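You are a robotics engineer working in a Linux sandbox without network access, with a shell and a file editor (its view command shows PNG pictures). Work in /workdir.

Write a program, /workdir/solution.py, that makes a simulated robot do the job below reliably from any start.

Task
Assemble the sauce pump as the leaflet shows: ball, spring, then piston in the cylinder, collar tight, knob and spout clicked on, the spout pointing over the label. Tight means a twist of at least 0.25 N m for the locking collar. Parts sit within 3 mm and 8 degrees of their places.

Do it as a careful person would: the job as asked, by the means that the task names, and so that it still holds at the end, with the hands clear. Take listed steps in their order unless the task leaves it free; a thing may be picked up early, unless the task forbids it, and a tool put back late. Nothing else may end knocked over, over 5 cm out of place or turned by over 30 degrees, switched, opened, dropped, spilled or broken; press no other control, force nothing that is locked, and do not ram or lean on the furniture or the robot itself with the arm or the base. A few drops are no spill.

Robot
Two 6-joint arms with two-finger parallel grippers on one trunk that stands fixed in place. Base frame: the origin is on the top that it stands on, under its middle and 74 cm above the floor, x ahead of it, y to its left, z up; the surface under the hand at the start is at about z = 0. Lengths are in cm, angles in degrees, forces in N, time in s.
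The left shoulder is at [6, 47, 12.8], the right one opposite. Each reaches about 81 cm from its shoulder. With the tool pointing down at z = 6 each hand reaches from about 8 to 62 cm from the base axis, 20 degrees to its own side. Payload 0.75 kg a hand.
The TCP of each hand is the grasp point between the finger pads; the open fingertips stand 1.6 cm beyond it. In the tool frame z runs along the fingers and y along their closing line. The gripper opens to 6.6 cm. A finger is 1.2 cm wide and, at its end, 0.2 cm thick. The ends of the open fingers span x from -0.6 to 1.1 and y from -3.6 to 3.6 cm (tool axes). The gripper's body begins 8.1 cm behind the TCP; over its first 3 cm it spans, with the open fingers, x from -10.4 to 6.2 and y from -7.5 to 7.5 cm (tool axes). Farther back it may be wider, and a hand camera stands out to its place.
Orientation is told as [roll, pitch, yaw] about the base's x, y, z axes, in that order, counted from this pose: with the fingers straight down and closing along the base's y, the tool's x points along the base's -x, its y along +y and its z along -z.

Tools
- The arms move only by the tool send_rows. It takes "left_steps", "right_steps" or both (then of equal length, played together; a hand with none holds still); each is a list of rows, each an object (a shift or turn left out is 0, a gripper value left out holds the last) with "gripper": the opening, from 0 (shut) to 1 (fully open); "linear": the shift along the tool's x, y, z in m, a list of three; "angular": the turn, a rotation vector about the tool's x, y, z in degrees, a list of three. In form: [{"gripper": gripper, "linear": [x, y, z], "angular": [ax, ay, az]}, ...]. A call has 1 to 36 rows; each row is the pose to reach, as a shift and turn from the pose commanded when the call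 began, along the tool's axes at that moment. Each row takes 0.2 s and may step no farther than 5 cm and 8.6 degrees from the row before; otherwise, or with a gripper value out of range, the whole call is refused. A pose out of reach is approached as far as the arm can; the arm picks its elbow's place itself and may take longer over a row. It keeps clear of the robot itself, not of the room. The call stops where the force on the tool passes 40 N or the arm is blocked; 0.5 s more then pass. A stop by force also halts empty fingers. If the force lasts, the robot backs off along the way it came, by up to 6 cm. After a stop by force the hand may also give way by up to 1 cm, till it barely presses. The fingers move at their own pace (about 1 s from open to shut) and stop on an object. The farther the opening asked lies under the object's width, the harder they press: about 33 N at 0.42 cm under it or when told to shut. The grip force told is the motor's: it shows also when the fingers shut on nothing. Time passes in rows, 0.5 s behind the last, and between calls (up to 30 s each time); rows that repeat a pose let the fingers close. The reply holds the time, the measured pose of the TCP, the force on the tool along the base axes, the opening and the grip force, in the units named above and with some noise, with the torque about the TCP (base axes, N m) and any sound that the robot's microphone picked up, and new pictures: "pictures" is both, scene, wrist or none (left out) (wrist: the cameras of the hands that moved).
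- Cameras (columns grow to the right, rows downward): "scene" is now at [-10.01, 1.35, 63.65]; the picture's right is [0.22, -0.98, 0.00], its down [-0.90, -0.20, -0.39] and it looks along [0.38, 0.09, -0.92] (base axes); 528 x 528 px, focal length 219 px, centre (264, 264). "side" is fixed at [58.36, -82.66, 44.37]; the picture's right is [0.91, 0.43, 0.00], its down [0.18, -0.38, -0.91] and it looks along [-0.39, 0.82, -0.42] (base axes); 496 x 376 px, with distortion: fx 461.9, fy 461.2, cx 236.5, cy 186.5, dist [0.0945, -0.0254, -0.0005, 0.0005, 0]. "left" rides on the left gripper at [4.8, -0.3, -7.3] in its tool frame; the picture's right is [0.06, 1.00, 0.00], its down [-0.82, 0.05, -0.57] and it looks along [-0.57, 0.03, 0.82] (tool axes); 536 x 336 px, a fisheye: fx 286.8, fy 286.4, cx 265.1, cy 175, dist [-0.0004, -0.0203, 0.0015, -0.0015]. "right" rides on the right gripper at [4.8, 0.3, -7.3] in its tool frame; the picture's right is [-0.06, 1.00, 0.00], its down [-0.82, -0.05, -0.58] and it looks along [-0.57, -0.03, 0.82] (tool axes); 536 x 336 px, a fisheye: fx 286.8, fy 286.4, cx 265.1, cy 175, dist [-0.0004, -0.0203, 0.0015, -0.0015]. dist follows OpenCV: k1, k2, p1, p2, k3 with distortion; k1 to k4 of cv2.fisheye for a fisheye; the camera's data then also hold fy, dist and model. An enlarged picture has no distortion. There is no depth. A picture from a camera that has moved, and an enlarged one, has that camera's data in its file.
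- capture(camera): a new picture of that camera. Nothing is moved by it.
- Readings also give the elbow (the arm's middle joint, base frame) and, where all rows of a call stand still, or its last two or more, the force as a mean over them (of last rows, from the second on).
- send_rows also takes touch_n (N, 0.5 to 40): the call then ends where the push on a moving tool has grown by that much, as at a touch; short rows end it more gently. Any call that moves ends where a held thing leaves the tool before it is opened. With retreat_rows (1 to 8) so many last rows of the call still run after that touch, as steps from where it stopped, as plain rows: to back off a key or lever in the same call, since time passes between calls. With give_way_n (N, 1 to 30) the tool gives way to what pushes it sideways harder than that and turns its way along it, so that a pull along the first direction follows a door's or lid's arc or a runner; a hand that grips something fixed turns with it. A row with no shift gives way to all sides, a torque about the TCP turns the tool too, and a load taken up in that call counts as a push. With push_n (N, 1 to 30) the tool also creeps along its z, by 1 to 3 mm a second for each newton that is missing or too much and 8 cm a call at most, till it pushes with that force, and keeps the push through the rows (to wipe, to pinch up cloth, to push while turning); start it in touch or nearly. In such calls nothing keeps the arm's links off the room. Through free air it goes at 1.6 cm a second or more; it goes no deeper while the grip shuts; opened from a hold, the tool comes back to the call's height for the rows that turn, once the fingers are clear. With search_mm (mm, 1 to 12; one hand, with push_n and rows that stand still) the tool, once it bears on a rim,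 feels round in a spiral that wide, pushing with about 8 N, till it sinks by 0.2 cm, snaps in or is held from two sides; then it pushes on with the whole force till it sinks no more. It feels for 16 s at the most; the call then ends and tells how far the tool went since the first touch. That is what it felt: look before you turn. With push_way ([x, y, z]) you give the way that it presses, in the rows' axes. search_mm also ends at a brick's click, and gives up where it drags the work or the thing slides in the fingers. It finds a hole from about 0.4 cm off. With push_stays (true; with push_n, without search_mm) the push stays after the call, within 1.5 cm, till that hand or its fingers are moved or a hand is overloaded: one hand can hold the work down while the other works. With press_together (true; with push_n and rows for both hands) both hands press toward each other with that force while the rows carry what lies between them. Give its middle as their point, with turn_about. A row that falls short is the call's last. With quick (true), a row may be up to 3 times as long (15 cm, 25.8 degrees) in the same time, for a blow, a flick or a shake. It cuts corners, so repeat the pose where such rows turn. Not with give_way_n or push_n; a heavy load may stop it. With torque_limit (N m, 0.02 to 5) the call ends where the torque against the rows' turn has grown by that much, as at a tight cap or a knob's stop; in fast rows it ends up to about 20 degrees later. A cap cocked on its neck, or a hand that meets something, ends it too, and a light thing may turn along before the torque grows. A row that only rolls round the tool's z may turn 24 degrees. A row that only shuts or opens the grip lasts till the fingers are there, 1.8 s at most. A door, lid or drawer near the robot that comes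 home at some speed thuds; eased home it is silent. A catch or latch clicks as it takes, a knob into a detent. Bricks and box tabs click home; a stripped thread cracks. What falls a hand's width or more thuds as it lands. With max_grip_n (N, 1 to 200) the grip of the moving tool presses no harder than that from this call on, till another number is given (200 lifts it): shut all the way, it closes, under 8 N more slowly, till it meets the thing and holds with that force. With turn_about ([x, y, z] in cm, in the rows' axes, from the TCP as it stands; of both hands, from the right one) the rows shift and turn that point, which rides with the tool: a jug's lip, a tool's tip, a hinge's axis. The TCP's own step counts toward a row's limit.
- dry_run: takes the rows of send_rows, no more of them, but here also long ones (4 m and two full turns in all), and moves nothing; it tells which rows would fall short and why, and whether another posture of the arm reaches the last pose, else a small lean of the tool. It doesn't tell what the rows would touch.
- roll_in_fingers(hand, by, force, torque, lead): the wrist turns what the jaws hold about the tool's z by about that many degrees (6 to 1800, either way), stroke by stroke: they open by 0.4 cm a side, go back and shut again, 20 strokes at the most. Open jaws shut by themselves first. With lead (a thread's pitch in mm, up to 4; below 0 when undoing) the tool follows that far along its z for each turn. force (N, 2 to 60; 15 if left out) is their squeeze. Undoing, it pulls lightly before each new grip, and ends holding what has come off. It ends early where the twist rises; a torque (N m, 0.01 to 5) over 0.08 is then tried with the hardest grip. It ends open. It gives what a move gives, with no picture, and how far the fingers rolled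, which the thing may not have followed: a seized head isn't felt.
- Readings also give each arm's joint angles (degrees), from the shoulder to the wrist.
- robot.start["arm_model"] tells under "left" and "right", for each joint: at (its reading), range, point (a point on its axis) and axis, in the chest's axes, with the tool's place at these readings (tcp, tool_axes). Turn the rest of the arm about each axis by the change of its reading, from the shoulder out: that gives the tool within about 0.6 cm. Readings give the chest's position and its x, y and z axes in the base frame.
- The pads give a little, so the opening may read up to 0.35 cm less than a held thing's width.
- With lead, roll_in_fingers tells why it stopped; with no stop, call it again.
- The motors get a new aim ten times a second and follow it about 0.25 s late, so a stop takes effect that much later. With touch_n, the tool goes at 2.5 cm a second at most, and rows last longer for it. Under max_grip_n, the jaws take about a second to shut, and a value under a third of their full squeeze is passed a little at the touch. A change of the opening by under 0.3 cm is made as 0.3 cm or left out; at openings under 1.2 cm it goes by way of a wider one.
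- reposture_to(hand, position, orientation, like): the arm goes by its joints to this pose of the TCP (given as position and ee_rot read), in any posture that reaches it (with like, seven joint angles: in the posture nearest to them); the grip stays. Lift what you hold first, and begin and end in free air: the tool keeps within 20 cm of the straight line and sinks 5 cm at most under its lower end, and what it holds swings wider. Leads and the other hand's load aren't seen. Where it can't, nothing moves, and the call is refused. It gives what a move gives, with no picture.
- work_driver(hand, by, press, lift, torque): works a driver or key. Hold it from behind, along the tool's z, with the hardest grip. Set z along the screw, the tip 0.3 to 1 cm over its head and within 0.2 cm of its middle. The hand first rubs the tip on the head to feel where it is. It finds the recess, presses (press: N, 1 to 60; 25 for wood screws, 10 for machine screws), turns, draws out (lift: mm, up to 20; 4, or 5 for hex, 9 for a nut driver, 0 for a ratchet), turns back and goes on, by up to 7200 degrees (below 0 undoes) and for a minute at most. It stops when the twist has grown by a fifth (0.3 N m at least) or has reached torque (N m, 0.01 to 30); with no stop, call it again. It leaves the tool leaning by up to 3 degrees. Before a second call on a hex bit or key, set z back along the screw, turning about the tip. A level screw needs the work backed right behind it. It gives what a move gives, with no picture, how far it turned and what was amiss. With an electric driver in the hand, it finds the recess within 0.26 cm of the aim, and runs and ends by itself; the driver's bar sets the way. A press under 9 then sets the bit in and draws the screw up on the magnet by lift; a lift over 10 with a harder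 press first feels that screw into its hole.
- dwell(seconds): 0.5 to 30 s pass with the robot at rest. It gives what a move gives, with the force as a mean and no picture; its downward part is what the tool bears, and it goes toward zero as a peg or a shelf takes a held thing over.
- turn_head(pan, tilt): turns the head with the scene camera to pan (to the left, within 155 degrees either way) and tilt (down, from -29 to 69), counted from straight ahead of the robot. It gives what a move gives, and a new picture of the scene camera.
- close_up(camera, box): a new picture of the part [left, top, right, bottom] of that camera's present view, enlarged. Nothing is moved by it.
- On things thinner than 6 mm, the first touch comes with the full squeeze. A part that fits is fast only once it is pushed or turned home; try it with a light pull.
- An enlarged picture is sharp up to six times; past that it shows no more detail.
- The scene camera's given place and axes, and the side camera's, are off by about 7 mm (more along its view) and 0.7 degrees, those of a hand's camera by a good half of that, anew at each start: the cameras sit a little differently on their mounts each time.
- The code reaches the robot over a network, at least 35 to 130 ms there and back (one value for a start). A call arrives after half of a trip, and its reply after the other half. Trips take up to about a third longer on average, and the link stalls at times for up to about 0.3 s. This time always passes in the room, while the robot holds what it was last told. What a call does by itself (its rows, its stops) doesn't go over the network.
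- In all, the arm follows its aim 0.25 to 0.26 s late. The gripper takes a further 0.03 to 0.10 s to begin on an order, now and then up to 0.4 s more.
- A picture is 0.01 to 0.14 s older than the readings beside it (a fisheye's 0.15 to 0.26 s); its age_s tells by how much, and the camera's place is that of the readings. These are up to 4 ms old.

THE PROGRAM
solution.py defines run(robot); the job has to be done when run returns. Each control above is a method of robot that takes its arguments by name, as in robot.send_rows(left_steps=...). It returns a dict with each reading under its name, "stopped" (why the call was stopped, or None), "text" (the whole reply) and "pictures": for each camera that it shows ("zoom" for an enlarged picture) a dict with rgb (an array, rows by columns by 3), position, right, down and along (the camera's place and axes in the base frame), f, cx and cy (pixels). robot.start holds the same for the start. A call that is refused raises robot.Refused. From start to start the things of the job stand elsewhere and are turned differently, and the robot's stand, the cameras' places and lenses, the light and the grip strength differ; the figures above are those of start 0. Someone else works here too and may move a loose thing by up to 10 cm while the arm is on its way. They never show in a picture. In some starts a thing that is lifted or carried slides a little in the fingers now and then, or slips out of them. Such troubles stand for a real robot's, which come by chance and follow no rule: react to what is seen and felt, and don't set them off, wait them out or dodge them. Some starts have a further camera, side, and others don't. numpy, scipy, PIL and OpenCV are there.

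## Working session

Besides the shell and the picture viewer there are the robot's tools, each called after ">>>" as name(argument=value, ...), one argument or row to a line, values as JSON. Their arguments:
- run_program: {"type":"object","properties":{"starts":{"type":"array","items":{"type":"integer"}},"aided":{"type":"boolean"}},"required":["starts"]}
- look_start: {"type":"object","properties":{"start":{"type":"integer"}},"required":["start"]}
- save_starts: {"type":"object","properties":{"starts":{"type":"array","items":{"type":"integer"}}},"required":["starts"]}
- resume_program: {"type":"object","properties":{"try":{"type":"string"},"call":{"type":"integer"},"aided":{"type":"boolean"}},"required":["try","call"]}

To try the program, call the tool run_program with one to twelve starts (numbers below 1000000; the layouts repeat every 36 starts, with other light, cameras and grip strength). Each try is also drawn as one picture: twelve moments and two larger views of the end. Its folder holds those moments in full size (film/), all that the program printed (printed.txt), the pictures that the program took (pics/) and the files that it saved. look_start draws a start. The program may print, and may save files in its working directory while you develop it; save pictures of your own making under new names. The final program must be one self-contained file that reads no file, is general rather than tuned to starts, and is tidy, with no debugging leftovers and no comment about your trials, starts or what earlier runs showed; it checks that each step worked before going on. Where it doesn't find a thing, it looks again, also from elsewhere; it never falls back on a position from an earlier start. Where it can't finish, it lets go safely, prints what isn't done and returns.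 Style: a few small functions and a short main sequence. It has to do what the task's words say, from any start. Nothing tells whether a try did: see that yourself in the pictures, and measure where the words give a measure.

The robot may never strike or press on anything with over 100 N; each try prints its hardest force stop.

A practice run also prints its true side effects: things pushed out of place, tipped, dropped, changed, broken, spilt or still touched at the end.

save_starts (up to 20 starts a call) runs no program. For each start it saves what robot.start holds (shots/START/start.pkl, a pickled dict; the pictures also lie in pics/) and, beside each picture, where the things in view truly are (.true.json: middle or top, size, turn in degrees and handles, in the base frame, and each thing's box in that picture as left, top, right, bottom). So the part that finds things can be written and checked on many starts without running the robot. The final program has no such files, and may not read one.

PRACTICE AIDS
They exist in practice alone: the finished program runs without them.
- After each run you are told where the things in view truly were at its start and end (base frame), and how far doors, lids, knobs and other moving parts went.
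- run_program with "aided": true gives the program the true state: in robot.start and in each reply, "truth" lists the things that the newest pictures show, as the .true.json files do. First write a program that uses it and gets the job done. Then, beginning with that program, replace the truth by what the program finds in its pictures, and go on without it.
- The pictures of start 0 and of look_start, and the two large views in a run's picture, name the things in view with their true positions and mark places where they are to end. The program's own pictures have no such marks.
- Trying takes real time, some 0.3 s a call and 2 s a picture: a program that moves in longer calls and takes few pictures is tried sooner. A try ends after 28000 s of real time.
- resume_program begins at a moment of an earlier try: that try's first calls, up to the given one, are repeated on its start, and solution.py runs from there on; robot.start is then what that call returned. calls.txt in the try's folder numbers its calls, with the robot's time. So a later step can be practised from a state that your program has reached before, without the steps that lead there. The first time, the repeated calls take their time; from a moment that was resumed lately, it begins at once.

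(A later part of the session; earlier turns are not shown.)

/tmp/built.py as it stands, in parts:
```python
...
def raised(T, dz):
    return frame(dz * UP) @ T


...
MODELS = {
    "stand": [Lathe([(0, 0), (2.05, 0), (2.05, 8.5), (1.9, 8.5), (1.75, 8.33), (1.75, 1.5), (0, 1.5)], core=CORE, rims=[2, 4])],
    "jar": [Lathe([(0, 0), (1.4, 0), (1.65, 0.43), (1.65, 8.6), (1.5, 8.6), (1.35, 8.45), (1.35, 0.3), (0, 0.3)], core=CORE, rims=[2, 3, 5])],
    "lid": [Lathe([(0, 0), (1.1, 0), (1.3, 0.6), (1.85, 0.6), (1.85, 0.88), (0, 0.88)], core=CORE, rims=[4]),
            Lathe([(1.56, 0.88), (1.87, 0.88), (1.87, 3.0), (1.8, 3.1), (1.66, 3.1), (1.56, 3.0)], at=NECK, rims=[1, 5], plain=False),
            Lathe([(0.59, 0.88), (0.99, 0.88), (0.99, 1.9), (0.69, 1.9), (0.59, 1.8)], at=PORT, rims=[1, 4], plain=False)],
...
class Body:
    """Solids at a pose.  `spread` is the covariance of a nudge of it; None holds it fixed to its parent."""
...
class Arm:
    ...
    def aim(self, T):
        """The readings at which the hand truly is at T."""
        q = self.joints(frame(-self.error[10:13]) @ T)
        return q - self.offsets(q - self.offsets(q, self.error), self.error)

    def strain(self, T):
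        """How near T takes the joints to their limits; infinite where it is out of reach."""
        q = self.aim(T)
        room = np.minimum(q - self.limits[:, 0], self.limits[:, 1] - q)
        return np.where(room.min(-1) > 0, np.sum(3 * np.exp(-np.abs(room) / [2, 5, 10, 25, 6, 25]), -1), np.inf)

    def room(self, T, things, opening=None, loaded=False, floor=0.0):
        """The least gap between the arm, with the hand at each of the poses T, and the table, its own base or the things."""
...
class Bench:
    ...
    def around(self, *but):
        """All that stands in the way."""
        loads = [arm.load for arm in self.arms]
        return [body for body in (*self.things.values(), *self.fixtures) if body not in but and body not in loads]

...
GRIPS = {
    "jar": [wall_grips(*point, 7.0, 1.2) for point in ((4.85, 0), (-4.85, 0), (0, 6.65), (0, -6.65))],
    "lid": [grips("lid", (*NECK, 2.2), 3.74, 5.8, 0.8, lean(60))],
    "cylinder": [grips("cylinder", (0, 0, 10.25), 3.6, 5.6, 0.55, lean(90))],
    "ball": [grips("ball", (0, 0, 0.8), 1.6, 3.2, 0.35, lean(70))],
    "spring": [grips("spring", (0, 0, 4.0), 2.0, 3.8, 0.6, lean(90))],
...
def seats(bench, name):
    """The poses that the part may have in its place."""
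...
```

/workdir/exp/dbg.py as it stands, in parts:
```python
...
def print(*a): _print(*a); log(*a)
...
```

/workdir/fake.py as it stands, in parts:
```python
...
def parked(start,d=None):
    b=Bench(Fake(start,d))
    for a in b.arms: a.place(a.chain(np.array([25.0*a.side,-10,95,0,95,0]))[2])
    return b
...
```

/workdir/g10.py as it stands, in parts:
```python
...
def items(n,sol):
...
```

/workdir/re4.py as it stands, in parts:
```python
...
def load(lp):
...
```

>>> run_program(
  starts=[107,114,115,117,118,119,120,121,122,123,124,125],
  aided=true,
)

```text
start 107: the program ran to its end; ended at 1061 s after 622 calls; force stops 0; side effects: none; picture: runs/055_start107/film.png
truly, at the start (base frame, cm): sauce pump stand middle [42.2, 8.6, 4.3], turned 87.0 degrees; sauce jar middle [20.6, 10.3, 4.3], turned 72.0 degrees; pump lid middle [23.2, 39.1, 1.6], turned -109.0 degrees; pump cylinder middle [34.9, -38.4, 5.4], turned 164.0 degrees; valve ball middle [28.5, -28.0, 2.8], turned -90.0 degrees; pump spring middle [12.4, -16.0, 2.4], turned 159.0 degrees; pump piston middle [9.5, -22.7, 3.9], turned 94.0 degrees; locking collar middle [54.4, 30.1, 1.4], turned -85.0 degrees; plunger knob middle [27.0, 25.6, 1.4], turned -64.0 degrees; pump spout middle [32.2, -45.6, 0.9], turned 136.0 degrees; leaflet middle [53.6, -36.7, 13.3], turned -87.0 degrees
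truly, at the end (base frame, cm): sauce pump stand middle [39.3, 11.6, 4.3], turned 84.0 degrees; sauce jar middle [39.4, 11.6, 5.7], turned 82.0 degrees; pump lid middle [39.4, 11.6, 10.9], turned 80.0 degrees; pump cylinder middle [37.6, 11.9, 8.2], turned 152.0 degrees; valve ball middle [37.6, 11.9, 4.0], turned -48.0 degrees; pump spring middle [37.6, 12.0, 7.6], turned 46.0 degrees; pump piston middle [37.6, 11.8, 13.9], turned -21.0 degrees; locking collar middle [37.6, 11.9, 12.8], turned -110.0 degrees; plunger knob middle [37.6, 11.7, 18.1], turned -114.0 degrees; pump spout middle [45.8, 10.6, 13.5], turned 83.0 degrees; leaflet middle [53.6, -36.7, 13.3], turned -87.0 degrees
The pump is assembled.

start 114: the program ran to its end; ended at 1036 s after 611 calls; force stops 0; side effects: none; picture: runs/055_start114/film.png
truly, at the start (base frame, cm): sauce pump stand middle [23.2, 9.7, 4.3], turned -24.0 degrees; sauce jar middle [40.4, 6.9, 4.3], turned 79.0 degrees; pump lid middle [46.9, 33.5, 1.6], turned -100.0 degrees; pump cylinder middle [39.3, -36.8, 5.4], turned -51.0 degrees; valve ball middle [28.5, -18.0, 2.8], turned -90.0 degrees; pump spring middle [7.2, -31.7, 2.4], turned 41.0 degrees; pump piston middle [39.0, -22.6, 3.9], turned 95.0 degrees; locking collar middle [19.8, 32.0, 1.4], turned -36.0 degrees; plunger knob middle [32.2, 29.8, 1.4], turned -16.0 degrees; pump spout middle [35.2, -27.8, 0.9], turned -144.0 degrees; leaflet middle [55.7, -25.4, 13.3], turned -95.0 degrees
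truly, at the end (base frame, cm): sauce pump stand middle [23.2, 9.7, 4.3], turned -24.0 degrees; sauce jar middle [23.2, 9.8, 5.7], turned -26.0 degrees; pump lid middle [23.2, 9.8, 10.9], turned -27.0 degrees; pump cylinder middle [24.1, 11.5, 8.2], turned 75.0 degrees; valve ball middle [24.1, 11.5, 4.0], turned -81.0 degrees; pump spring middle [24.2, 11.5, 7.6], turned -83.0 degrees; pump piston middle [24.1, 11.5, 13.9], turned -173.0 degrees; locking collar middle [24.1, 11.4, 12.8], turned -57.0 degrees; plunger knob middle [24.1, 11.5, 18.1], turned -58.0 degrees; pump spout middle [20.3, 4.0, 13.5], turned -25.0 degrees
The pump is assembled.

start 115: the program ran to its end; ended at 1048 s after 644 calls; force stops 0; side effects: none; picture: runs/055_start115/film.png
truly, at the start (base frame, cm): sauce pump stand middle [20.3, -3.0, 4.3], turned 60.0 degrees; sauce jar middle [43.8, 1.8, 4.3], turned -148.0 degrees; pump lid middle [26.3, 29.4, 1.6], turned -68.0 degrees; pump cylinder middle [14.6, -20.1, 5.4], turned 53.0 degrees; valve ball middle [28.5, -28.0, 2.8], turned -90.0 degrees; pump spring middle [38.3, -16.6, 2.4], turned -155.0 degrees; pump piston middle [41.8, -21.2, 3.9], turned 18.0 degrees; locking collar middle [24.4, 10.9, 1.4], turned -166.0 degrees; plunger knob middle [34.3, 16.9, 1.4], turned -161.0 degrees; pump spout middle [20.5, -31.6, 0.9], turned -20.0 degrees; leaflet middle [58.8, -31.1, 13.3], turned -89.0 degrees
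truly, at the end (base frame, cm): sauce pump stand middle [20.3, -3.0, 4.3], turned 60.0 degrees; sauce jar middle [20.4, -3.1, 5.7], turned -121.0 degrees; pump lid middle [20.4, -3.2, 10.9], turned 58.0 degrees; pump cylinder middle [18.8, -2.2, 8.2], turned 60.0 degrees; valve ball middle [18.8, -2.2, 4.0], turned -14.0 degrees; pump spring middle [18.9, -2.2, 7.6], turned 13.0 degrees; pump piston middle [18.9, -2.2, 13.9], turned 101.0 degrees; locking collar middle [18.8, -2.2, 12.8], turned 6.0 degrees; plunger knob middle [18.8, -2.2, 18.1], turned 95.0 degrees; pump spout middle [25.9, -6.5, 13.5], turned 59.0 degrees; tined rotor middle [31.0, 85.5, 6.1], turned -90.0 degrees; leaflet middle [58.8, -31.1, 13.3], turned -89.0 degrees
Trouble: the knob is not where it was.
The pump is assembled.

start 117: the program ran to its end; ended at 986 s after 619 calls; force stops 0; side effects: none; picture: runs/055_start117/film.png
truly, at the start (base frame, cm): sauce pump stand middle [21.9, -1.1, 4.3], turned 162.0 degrees; sauce jar middle [24.3, 15.5, 4.3], turned -95.0 degrees; pump lid middle [22.9, 34.5, 1.6], turned -7.0 degrees; pump cylinder middle [12.3, -14.3, 5.4], turned 12.0 degrees; valve ball middle [23.5, -23.0, 2.8], turned -90.0 degrees; pump spring middle [19.3, -21.8, 2.4], turned 142.0 degrees; pump piston middle [35.2, -12.8, 3.9], turned -126.0 degrees; locking collar middle [5.0, 18.2, 1.4], turned -94.0 degrees; plunger knob middle [42.1, 38.9, 1.4], turned -118.0 degrees; pump spout middle [33.5, -21.6, 0.9], turned 131.0 degrees; leaflet middle [52.7, -22.0, 13.3], turned -82.0 degrees
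truly, at the end (base frame, cm): sauce pump stand middle [21.9, -1.1, 4.3], turned 161.0 degrees; sauce jar middle [21.9, -1.2, 5.7], turned 160.0 degrees; pump lid middle [21.9, -1.2, 10.9], turned 158.0 degrees; pump cylinder middle [21.2, -3.0, 8.2], turned -21.0 degrees; valve ball middle [21.2, -3.0, 4.0], turned -69.0 degrees; pump spring middle [21.2, -3.0, 7.6], turned 116.0 degrees; pump piston middle [21.3, -3.0, 13.9], turned -67.0 degrees; locking collar middle [21.2, -2.9, 12.8], turned -48.0 degrees; plunger knob middle [21.3, -3.0, 18.1], turned 104.0 degrees; pump spout middle [24.2, 4.8, 13.5], turned 161.0 degrees; tined rotor middle [26.0, 90.5, 6.1], turned -90.0 degrees
Trouble: the left arm was stopped: stopped in row 12 (left hand): the held thing left the tool; the commanded pose is now the measured one.
The pump is assembled.

start 118: the program ran to its end; ended at 4039 s after 2115 calls; force stops 0; side effects: none; picture: runs/055_start118/film.png
truly, at the start (base frame, cm): sauce pump stand middle [17.2, -20.2, 4.3], turned -132.0 degrees; sauce jar middle [12.3, 15.8, 4.3], turned -21.0 degrees; pump lid middle [28.5, 36.2, 1.6], turned -81.0 degrees; pump cylinder middle [37.6, -34.8, 5.4], turned 41.0 degrees; valve ball middle [28.5, -18.0, 2.8], turned -90.0 degrees; pump spring middle [21.9, -7.4, 2.4], turned -56.0 degrees; pump piston middle [34.7, -12.5, 3.9], turned -106.0 degrees; locking collar middle [28.3, 24.7, 1.4], turned -63.0 degrees; plunger knob middle [52.6, 31.3, 1.4], turned 77.0 degrees; pump spout middle [35.5, -7.2, 0.9], turned -100.0 degrees; leaflet middle [58.3, -18.5, 13.3], turned -94.0 degrees
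truly, at the end (base frame, cm): sauce pump stand middle [17.2, -20.3, 4.3], turned -132.0 degrees; sauce jar middle [17.3, -20.3, 5.7], turned 46.0 degrees; pump lid middle [17.3, -20.4, 10.9], turned -135.0 degrees; pump cylinder middle [18.6, -21.7, 8.2], turned 105.0 degrees; valve ball middle [18.6, -21.7, 4.0], turned -71.0 degrees; pump spring middle [18.6, -21.7, 7.6], turned -5.0 degrees; pump piston middle [18.5, -21.8, 13.9], turned -86.0 degrees; locking collar middle [18.6, -21.7, 12.8], turned -43.0 degrees; plunger knob middle [18.5, -21.9, 18.1], turned 84.0 degrees; pump spout middle [39.2, -1.0, 0.9], turned 1.0 degrees; tined rotor middle [31.0, 95.5, 6.1], turned -90.0 degrees
Trouble: the jar is not where it was.
Trouble: the right arm was stopped: stopped in row 12 (right hand): the held thing left the tool; the commanded pose is now the measured one.
Trouble: no grip suits the spout.
Trouble: no grip suits the spout.
Trouble: no grip suits the spout.
Trouble: no grip suits the spout.
Trouble: no grip suits the spout.
Trouble: the left arm was stopped: stopped in row 9 (left hand): the held thing left the tool; the commanded pose is now the measured one.
Trouble: the left arm does not reach that far.
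Trouble: no grip suits the spout.
Not done: fitting the spout.

start 119: the program ran to its end; ended at 1064 s after 651 calls; force stops 0; side effects: none; picture: runs/055_start119/film.png
truly, at the start (base frame, cm): sauce pump stand middle [29.5, -6.6, 4.3], turned -88.0 degrees; sauce jar middle [22.5, 10.2, 4.3], turned 50.0 degrees; pump lid middle [10.7, 29.7, 1.6], turned 134.0 degrees; pump cylinder middle [41.7, -16.1, 5.4], turned 21.0 degrees; valve ball middle [28.5, -28.0, 2.8], turned -90.0 degrees; pump spring middle [18.6, -35.5, 2.4], turned -9.0 degrees; pump piston middle [11.5, -12.3, 3.9], turned -60.0 degrees; locking collar middle [35.4, 41.8, 1.4], turned 71.0 degrees; plunger knob middle [43.3, 18.6, 1.4], turned 146.0 degrees; pump spout middle [35.5, -29.8, 0.9], turned -113.0 degrees; leaflet middle [57.7, -27.3, 13.3], turned -92.0 degrees
truly, at the end (base frame, cm): sauce pump stand middle [29.5, -5.4, 4.3], turned -84.0 degrees; sauce jar middle [29.6, -5.4, 5.7], turned 94.0 degrees; pump lid middle [29.7, -5.4, 10.9], turned -88.0 degrees; pump cylinder middle [31.5, -5.3, 8.2], turned 22.0 degrees; valve ball middle [31.5, -5.3, 4.0], turned -52.0 degrees; pump spring middle [31.5, -5.4, 7.6], turned 161.0 degrees; pump piston middle [31.5, -5.3, 13.9], turned -164.0 degrees; locking collar middle [31.5, -5.3, 12.8], turned 76.0 degrees; plunger knob middle [31.5, -5.3, 18.1], turned 75.0 degrees; pump spout middle [23.2, -5.8, 13.5], turned -85.0 degrees; tined rotor middle [31.0, 85.5, 6.1], turned -90.0 degrees
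Trouble: the jar is not where it was.
The pump is assembled.

start 120: the program ran to its end; ended at 1023 s after 617 calls; force stops 0; side effects: none; picture: runs/055_start120/film.png
truly, at the start (base frame, cm): sauce pump stand middle [19.3, -4.4, 4.3], turned 126.0 degrees; sauce jar middle [37.0, -11.9, 4.3], turned -162.0 degrees; pump lid middle [23.5, 14.9, 1.6], turned 98.0 degrees; pump cylinder middle [18.8, -41.4, 5.4], turned -7.0 degrees; valve ball middle [28.5, -28.0, 2.8], turned -90.0 degrees; pump spring middle [38.4, -37.3, 2.4], turned -109.0 degrees; pump piston middle [11.4, -25.4, 3.9], turned -60.0 degrees; locking collar middle [12.9, 29.2, 1.4], turned -103.0 degrees; plunger knob middle [49.1, 26.9, 1.4], turned -178.0 degrees; pump spout middle [35.6, -50.8, 0.9], turned -142.0 degrees; leaflet middle [56.1, -24.3, 13.3], turned -89.0 degrees
truly, at the end (base frame, cm): sauce pump stand middle [19.3, -4.5, 4.3], turned 126.0 degrees; sauce jar middle [19.3, -4.6, 5.7], turned 124.0 degrees; pump lid middle [19.3, -4.6, 10.9], turned 124.0 degrees; pump cylinder middle [17.8, -5.6, 8.2], turned -40.0 degrees; valve ball middle [17.8, -5.6, 4.0], turned -45.0 degrees; pump spring middle [17.7, -5.7, 7.6], turned 26.0 degrees; pump piston middle [17.8, -5.7, 13.9], turned -66.0 degrees; locking collar middle [17.8, -5.6, 12.8], turned -50.0 degrees; plunger knob middle [17.8, -5.6, 18.1], turned 144.0 degrees; pump spout middle [24.6, -0.9, 13.5], turned 125.0 degrees; tined rotor middle [31.0, 85.5, 6.1], turned -90.0 degrees
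The pump is assembled.

start 121: the program ran to its end; ended at 1071 s after 609 calls; force stops 0; side effects: none; picture: runs/055_start121/film.png
truly, at the start (base frame, cm): sauce pump stand middle [14.8, 1.0, 4.3], turned 179.0 degrees; sauce jar middle [14.2, 19.5, 4.3], turned -71.0 degrees; pump lid middle [35.4, 16.9, 1.6], turned -64.0 degrees; pump cylinder middle [41.5, -0.8, 5.4], turned 30.0 degrees; valve ball middle [23.5, -23.0, 2.8], turned -90.0 degrees; pump spring middle [25.4, -5.4, 2.4], turned -15.0 degrees; pump piston middle [32.6, -34.3, 3.9], turned 91.0 degrees; locking collar middle [22.9, 37.2, 1.4], turned -75.0 degrees; plunger knob middle [38.8, 34.3, 1.4], turned 98.0 degrees; pump spout middle [31.6, -25.1, 0.9], turned -27.0 degrees; leaflet middle [52.1, -29.4, 13.3], turned -96.0 degrees
truly, at the end (base frame, cm): sauce pump stand middle [19.8, 4.1, 4.3], turned 178.0 degrees; sauce jar middle [19.9, 4.0, 5.7], turned 177.0 degrees; pump lid middle [19.9, 4.1, 10.9], turned 176.0 degrees; pump cylinder middle [19.7, 2.3, 8.2], turned -26.0 degrees; valve ball middle [19.7, 2.3, 4.0], turned -27.0 degrees; pump spring middle [19.7, 2.3, 7.6], turned -7.0 degrees; pump piston middle [19.8, 2.3, 13.9], turned 137.0 degrees; locking collar middle [19.7, 2.3, 12.8], turned -80.0 degrees; plunger knob middle [19.9, 2.4, 18.1], turned -52.0 degrees; pump spout middle [20.2, 10.6, 13.5], turned 178.0 degrees; tined rotor middle [26.0, 90.5, 6.1], turned -90.0 degrees; leaflet middle [52.1, -29.4, 13.3], turned -96.0 degrees
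The pump is assembled.

start 122: the program ran to its end; ended at 1087 s after 639 calls; force stops 0; side effects: none; picture: runs/055_start122/film.png
truly, at the start (base frame, cm): sauce pump stand middle [18.0, -8.0, 4.3], turned 2.0 degrees; sauce jar middle [28.4, 17.1, 4.3], turned 118.0 degrees; pump lid middle [53.1, 20.4, 1.6], turned 17.0 degrees; pump cylinder middle [33.9, -45.7, 5.4], turned -136.0 degrees; valve ball middle [28.5, -28.0, 2.8], turned -90.0 degrees; pump spring middle [35.2, -24.0, 2.4], turned 57.0 degrees; pump piston middle [11.1, -23.6, 3.9], turned 135.0 degrees; locking collar middle [21.4, 32.5, 1.4], turned 57.0 degrees; plunger knob middle [46.3, 35.9, 1.4], turned -7.0 degrees; pump spout middle [22.2, -23.9, 0.9], turned -16.0 degrees; leaflet middle [54.8, -26.1, 13.3], turned -99.0 degrees
truly, at the end (base frame, cm): sauce pump stand middle [18.0, -8.0, 4.3], turned 2.0 degrees; sauce jar middle [18.0, -8.1, 5.7], turned 1.0 degrees; pump lid middle [18.0, -8.2, 10.9], turned 0.0 degrees; pump cylinder middle [18.0, -6.4, 8.2], turned -6.0 degrees; valve ball middle [17.9, -6.4, 4.0], turned 9.0 degrees; pump spring middle [17.9, -6.4, 7.6], turned -163.0 degrees; pump piston middle [18.0, -6.3, 13.9], turned 121.0 degrees; locking collar middle [18.0, -6.4, 12.8], turned 80.0 degrees; plunger knob middle [18.0, -6.3, 18.1], turned -172.0 degrees; pump spout middle [18.0, -14.7, 13.5], turned 0.0 degrees; tined rotor middle [31.0, 85.5, 6.1], turned -90.0 degrees; leaflet middle [54.8, -26.1, 13.3], turned -99.0 degrees
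The pump is assembled.

start 123: the program ran to its end; ended at 1012 s after 630 calls; force stops 0; side effects: none; picture: runs/055_start123/film.png
truly, at the start (base frame, cm): sauce pump stand middle [18.0, -1.3, 4.3], turned -172.0 degrees; sauce jar middle [30.9, 16.1, 4.3], turned 178.0 degrees; pump lid middle [6.0, 17.4, 1.6], turned 116.0 degrees; pump cylinder middle [17.0, -39.9, 5.4], turned 14.0 degrees; valve ball middle [23.5, -23.0, 2.8], turned -90.0 degrees; pump spring middle [34.5, -5.7, 2.4], turned 95.0 degrees; pump piston middle [10.7, -16.3, 3.9], turned -125.0 degrees; locking collar middle [9.1, 34.0, 1.4], turned -13.0 degrees; plunger knob middle [46.2, 29.9, 1.4], turned -101.0 degrees; pump spout middle [16.2, -31.1, 0.9], turned 116.0 degrees; leaflet middle [52.9, -20.8, 13.3], turned -84.0 degrees
truly, at the end (base frame, cm): sauce pump stand middle [20.7, -0.7, 4.3], turned -173.0 degrees; sauce jar middle [20.7, -0.7, 5.7], turned -175.0 degrees; pump lid middle [20.7, -0.8, 10.9], turned -176.0 degrees; pump cylinder middle [20.8, -2.6, 8.2], turned -73.0 degrees; valve ball middle [20.8, -2.6, 4.0], turned -117.0 degrees; pump spring middle [20.7, -2.6, 7.6], turned 88.0 degrees; pump piston middle [20.8, -2.7, 13.9], turned -164.0 degrees; locking collar middle [20.8, -2.6, 12.8], turned 69.0 degrees; plunger knob middle [20.8, -2.7, 18.1], turned -140.0 degrees; pump spout middle [20.2, 5.7, 13.5], turned -174.0 degrees; tined rotor middle [26.0, 90.5, 6.1], turned -90.0 degrees
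The pump is assembled.

start 124: the program ran to its end; ended at 1113 s after 652 calls; force stops 0; side effects: none; picture: runs/055_start124/film.png
truly, at the start (base frame, cm): sauce pump stand middle [36.6, -10.9, 4.3], turned -28.0 degrees; sauce jar middle [39.8, 12.7, 4.3], turned -131.0 degrees; pump lid middle [15.2, 5.8, 1.6], turned 159.0 degrees; pump cylinder middle [19.3, -36.4, 5.4], turned 114.0 degrees; valve ball middle [28.5, -28.0, 2.8], turned -90.0 degrees; pump spring middle [12.3, -13.4, 2.4], turned 148.0 degrees; pump piston middle [36.6, -23.4, 3.9], turned 44.0 degrees; locking collar middle [22.8, 46.1, 1.4], turned -7.0 degrees; plunger knob middle [29.8, 31.5, 1.4], turned 103.0 degrees; pump spout middle [31.7, -37.7, 2.0], turned -19.0 degrees; leaflet middle [57.9, -32.8, 13.3], turned -95.0 degrees
truly, at the end (base frame, cm): sauce pump stand middle [36.7, -10.7, 4.3], turned -27.0 degrees; sauce jar middle [36.5, -10.6, 5.7], turned 154.0 degrees; pump lid middle [36.4, -10.6, 10.9], turned -26.0 degrees; pump cylinder middle [37.2, -9.1, 8.2], turned 131.0 degrees; valve ball middle [37.2, -9.1, 4.0], turned -57.0 degrees; pump spring middle [37.2, -9.1, 7.6], turned 61.0 degrees; pump piston middle [37.2, -9.1, 13.9], turned 0.0 degrees; locking collar middle [37.2, -9.0, 12.8], turned 60.0 degrees; plunger knob middle [37.2, -9.0, 18.1], turned -1.0 degrees; pump spout middle [33.5, -16.4, 13.5], turned -27.0 degrees; tined rotor middle [31.0, 85.5, 6.1], turned -90.0 degrees; leaflet middle [57.9, -32.8, 13.3], turned -95.0 degrees
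The pump is assembled.

start 125: the program ran to its end; ended at 1242 s after 730 calls; force stops 0; side effects: none; picture: runs/055_start125/film.png
truly, at the start (base frame, cm): sauce pump stand middle [35.0, -8.7, 4.3], turned -102.0 degrees; sauce jar middle [35.4, 9.1, 4.3], turned -69.0 degrees; pump lid middle [19.3, 27.9, 1.6], turned -91.0 degrees; pump cylinder middle [36.6, -28.8, 5.4], turned -122.0 degrees; valve ball middle [28.5, -28.0, 2.8], turned -90.0 degrees; pump spring middle [41.9, -42.9, 2.4], turned 20.0 degrees; pump piston middle [12.8, -19.6, 3.9], turned 162.0 degrees; locking collar middle [27.1, 46.4, 1.4], turned 118.0 degrees; plunger knob middle [50.5, 21.6, 1.4], turned -41.0 degrees; pump spout middle [22.9, -45.4, 0.9], turned -152.0 degrees; leaflet middle [58.8, -23.0, 13.3], turned -93.0 degrees
truly, at the end (base frame, cm): sauce pump stand middle [35.1, -8.7, 4.3], turned -102.0 degrees; sauce jar middle [35.2, -8.7, 5.7], turned -104.0 degrees; pump lid middle [35.2, -8.7, 10.9], turned -105.0 degrees; pump cylinder middle [36.9, -9.1, 8.2], turned -105.0 degrees; valve ball middle [36.9, -9.1, 4.0], turned -116.0 degrees; pump spring middle [37.0, -9.1, 7.6], turned 101.0 degrees; pump piston middle [36.9, -9.2, 13.9], turned 58.0 degrees; locking collar middle [37.0, -9.1, 12.8], turned -41.0 degrees; plunger knob middle [36.8, -9.2, 18.1], turned -130.0 degrees; pump spout middle [28.9, -7.2, 13.5], turned -100.0 degrees; tined rotor middle [31.0, 85.5, 6.1], turned -90.0 degrees
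Trouble: the collar is not where it was.
Trouble: the spout has missed its port.
The pump is assembled.
```

```bash
cd /workdir; grep -E "shift|== bring" runs/055_start118/log.txt | cut -c1-150; awk '/== put_in_knob/{f=1} f' runs/055_start118/log.txt | grep -E "all_round|^Trouble:|pick|== " | cut -c1-130 | head -14; for r in $(ls runs | grep -E '^0(4[4-9]|5)'); do n=${r#*start}; [ $((n%36)) = 10 ] && echo $r $(grep -E "shift|pick spout" runs/$r/log.txt 2>/dev/null| cut -c1-90); done; cat feas.py
```

```text
  shift [0. 0. 0.] [] [ 16.25 -19.08   0.  ]
== bring_near True call 53 pics 18 clock 138.0 cpu 25
== put_in_knob True call 607 pics 99 clock 1020.9 cpu 134 knob[18.5, -21.9, 18.1]y84.0t2
  pick spout right table cost 79.3 w1.88 lean 3 [ 59.  48.  63.  -2.  69. -21.]
  pick spout right table cost 79.3 w1.88 lean 3 [ 55.  50.  61.  -3.  70. 145.]
  pick spout right table cost 77.3 w1.88 lean 3 [49. 45. 69. -1. 61.  4.]
  pick spout right table cost 81.8 w1.06 lean 8 [ 52.  49.  63.  -2.  59. -83.]
Trouble: no grip suits the spout.
  all_round #757 spout True views 5 [-1.33  1.31  0.02]t97/97
  pick spout right table cost 77.5 w1.88 lean 3 [51. 43. 73. -3. 60. 51.]
  all_round #806 spout True views 5 [-1.26  1.23  0.01]t98/97
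  pick spout right table cost 77.6 w1.88 lean 2 [55. 53. 55. -3. 69. 55.]
  all_round #857 spout True views 5 [-1.23  1.21  0.02]t97/97
  pick spout right table cost 78.5 w1.88 lean 3 [  55.   52.   57.   -3.   67. -124.]
  all_round #913 spout True views 5 [-1.54  1.47  0.  ]t98/97
  pick spout left table cost 78.1 w1.88 lean 12 [-60.  54.  53.   6.  61. -20.]
048_start46 shift [0. 0. 0.] [] [ 16.72 -19.54 -0.01] pick spout left hand cost 16.9 w1.88 lean 13 [-61. 59. 44. -8. 67. 40.] pick spout left hand cost 19.5 w1.06 lean 17 [-58. 59. 46. 11. 61. -13.]
055_start118 shift [0. 0. 0.] [] [ 16.25 -19.08 0. ] pick spout right table cost 79.3 w1.88 lean 3 [ 59. 48. 63. -2. 69. -21.] pick spout right table cost 79.3 w1.88 lean 3 [ 55. 50. 61. -3. 70. 145.] pick spout right table cost 77.3 w1.88 lean 3 [49. 45. 69. -1. 61. 4.] pick spout right table cost 81.8 w1.06 lean 8 [ 52. 49. 63. -2. 59. -83.] pick spout right table cost 77.5 w1.88 lean 3 [51. 43. 73. -3. 60. 51.] pick spout right table cost 77.6 w1.88 lean 2 [55. 53. 55. -3. 69. 55.] pick spout right table cost 78.5 w1.88 lean 3 [ 55. 52. 57. -3. 67. -124.] pick spout left table cost 78.1 w1.88 lean 12 [-60. 54. 53. 6. 61. -20.] pick spout left table cost 77.3 w1.88 lean 3 [-53. 46. 67. 3. 64. -12.] pick spout left table cost 77.2 w1.88 lean 3 [-58. 29. 96. 3. 51. -17.] pick spout left table cost 79.5 w1.88 lean 3 [-58. 29. 97. 3. 51. 163.] pick spout left table cost 78.1 w1.88 lean 12 [-51. 43. 75. -0. 74. -9.] pick spout left table cost 77.2 w1.88 lean 2 [-42. 26. 101. 2. 54. 0.] pick spout left table cost 81.2 w1.06 lean 7 [-57. 33. 92. 0. 62. 82.] pick spout left table cost 77.5 w1.88 lean 3 [-51. 28. 98. -1. 52. -98.] pick spout left table cost 80.1 w1.88 lean 2 [-51. 36. 86. 1. 60. 170.] pick spout left table cost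 80.6 w1.06 lean 7 [-51. 40. 79. 1. 67. 81.] pick spout left table cost 78.0 w1.88 lean 13 [ -61. 38. 82. 15. 64. -122.] pick spout left table cost 80.1 w1.88 lean 3 [-53. 45. 69. 2. 62. 168.] pick spout left table cost 84.2 w1.88 lean 2 [-51. 36. 84. 1. 61. -9.] pick spout left table cost 84.1 w1.06 lean 35 [-39. 30. 105. -45. 52. 127.] pick spout left table cost 77.3 w1.88 lean 3 [-52. 43. 72. 1. 61. 35.] pick spout left table cost 82.9 w1.06 lean 35 [-37. 43. 81. -33. 72. 109.] pick spout left table cost 77.3 w1.88 lean 3 [-54. 52. 56. 3. 68. -58.] pick spout left table cost 81.5 w1.88 lean 33 [-64. 24. 113. 51. 20. -77.] pick spout left table cost 77.9 w1.88 lean 12 [-55. 52. 57. -6. 60. 35.] pick spout left table cost 77.4 w1.88 lean 3 [-48. 45. 69. -1. 64. 85.] pick spout left table cost 83.5 w1.88 lean 37 [-55. 55. 59. -3. 102. 168.] pick spout right table cost 77.9 w1.88 lean 12 [ 49. 55. 51. 8. 62. -44.] pick spout right table cost 77.6 w1.88 lean 2 [54. 54. 52. -2. 70. 10.]
from fake import *
def one(s):
    b=true_bench(s); t0=time.process_time(); sh,bl=plan_shift(b); p0=b['stand'].p.copy(); o=''
    if len(bl):
        lane=Body('lane',[Block(np.vstack([b['stand'].corners(),b['stand'].corners()+sh]))],np.eye(4))
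        for p in bl:
            c,arm,g,route,seq=best_grip(b,p,to_table(b,p,avoid=[lane])); o+=f'[{p.name} {c:.0f}]'
            if arm: p.T=seq
    b['stand'].T=frame(sh)@b['stand'].T
    o=f'{s:2d} st{p0[:2].round()} shift{sh[:2].round()} {o} | '
    for n in SEATS:
        p=b[n]; x=''
        for k in range(3):
            c,arm,g,route,seq=plan(b,p)
            if arm is None: x+='STUCK'; break
            x+=f'{arm.name[0]}{c:.0f}w{g[1]:.0f}t{angle((p.T@g[0])[:3,2],-UP):.0f}{route[0]}>'
            if route=='hand':
                arm.load=p; old=p.local; p.local=inv(g[0])
                try: T=plan_meeting(b,arm,seq); x+=f'({arm.strain(T):.0f},{b.partner(arm).strain(T@p.local@seq):.0f})'
                except Trouble: x+='NOMEET'
                arm.load=None; p.local=old
            if route!='table': break
            p.T=seq
        if k or c>10: o+=f'{n[:3]} {x} '
        p.parent=b[SEATS[n][0]]; p.T=seats(b,n)[0]
    return o+f'{time.process_time()-t0:.0f}s'
if __name__=='__main__':
    from multiprocessing import Pool
    print({n:[len(g[0]) for g in GRIPS[n]+SPARE_GRIPS.get(n,[])] for n in GRIPS})
    for o in Pool(2).imap(one,[int(a) for a in sys.argv[1:]] or range(36)): print(o,flush=True)
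```

```bash
cd /workdir && cat > s118.py <<'EOF'
from fake import *
d=pickle.load(open('runs/055_start118/ck_put_in_knob.pkl','rb')); b=parked(118)
for n,(T,sp,par,step) in d['things'].items(): b.things[n]=Body(n,MODELS[n],T,sp,step=step)
for n,(T,sp,par,step) in d['things'].items(): b[n].parent=b.things.get(par)
for a,s in zip(b.arms,d['arms']): a.error=s['error']; print(a.name,a.error.round(1),a.limits.tolist())
G=GRIPS['spout'][0][0]; E=raised(seats(b,'spout'),0.1)[0]@G
for a in b.arms:
    print(a.name); print(a.aim(E).round(),a.aim(raised(E,3.6)).round(),a.strain(E),a.strain(raised(E,3.6)))
    print({o.name:a.room(E,[o],1.9).round(2) for o in b.around(b['spout']) if a.room(E,[o],1.9).min()<2},a.room(E,[],1.9))
EOF
OMP_NUM_THREADS=1 python s118.py
```

```text
left [ 1.   0.1  0.1 -1.7  0.2  4.  -0.   0.3 -0.1 -0.1 -1.6  1.2  0.2 -0.   0.   0.   0.   0.   0. ] [[-75, 63], [-46, 79], [21, 158], [-125, 125], [18, 123], [-171, 171]]
right [ 0.1 -0.5  0.1  1.1  1.4  0.7  0.2  0.1  0.   0.2 -0.3  0.8  0.1  0.   0.1  0.1  0.1  0.1  0. ] [[-63, 75], [-46, 79], [21, 158], [-125, 125], [18, 123], [-171, 171]]
left
[[-83.  70.  -0.   2. 110. 136.]
 [-85.  70.  -0.   9. 102. 136.]
 [-87.  70.  -0.  16.  95. 135.]] [[-83.  68.  -0.   2. 112. 136.]
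 [-85.  67.  -0.   9. 105. 137.]
 [-87.  67.  -0.  16.  98. 136.]] [inf inf inf] [inf inf inf]
{'knob': array([1.39, 2.  , 2.58])} [14.81 14.75 14.71]
right
[[ 75.   3. 101.  -1.  75. -63.]
 [ 81.   6.  97. -10.  80. -55.]
 [ 86.  11.  95. -17.  86. -50.]] [[ 75.   2.  95.  -1.  82. -63.]
 [ 81.   5.  92. -10.  87. -56.]
 [ 86.   9.  89. -17.  93. -52.]] [inf inf inf] [inf inf inf]
{'knob': array([1.39, 2.  , 2.58])} [14.81 14.75 14.71]
```

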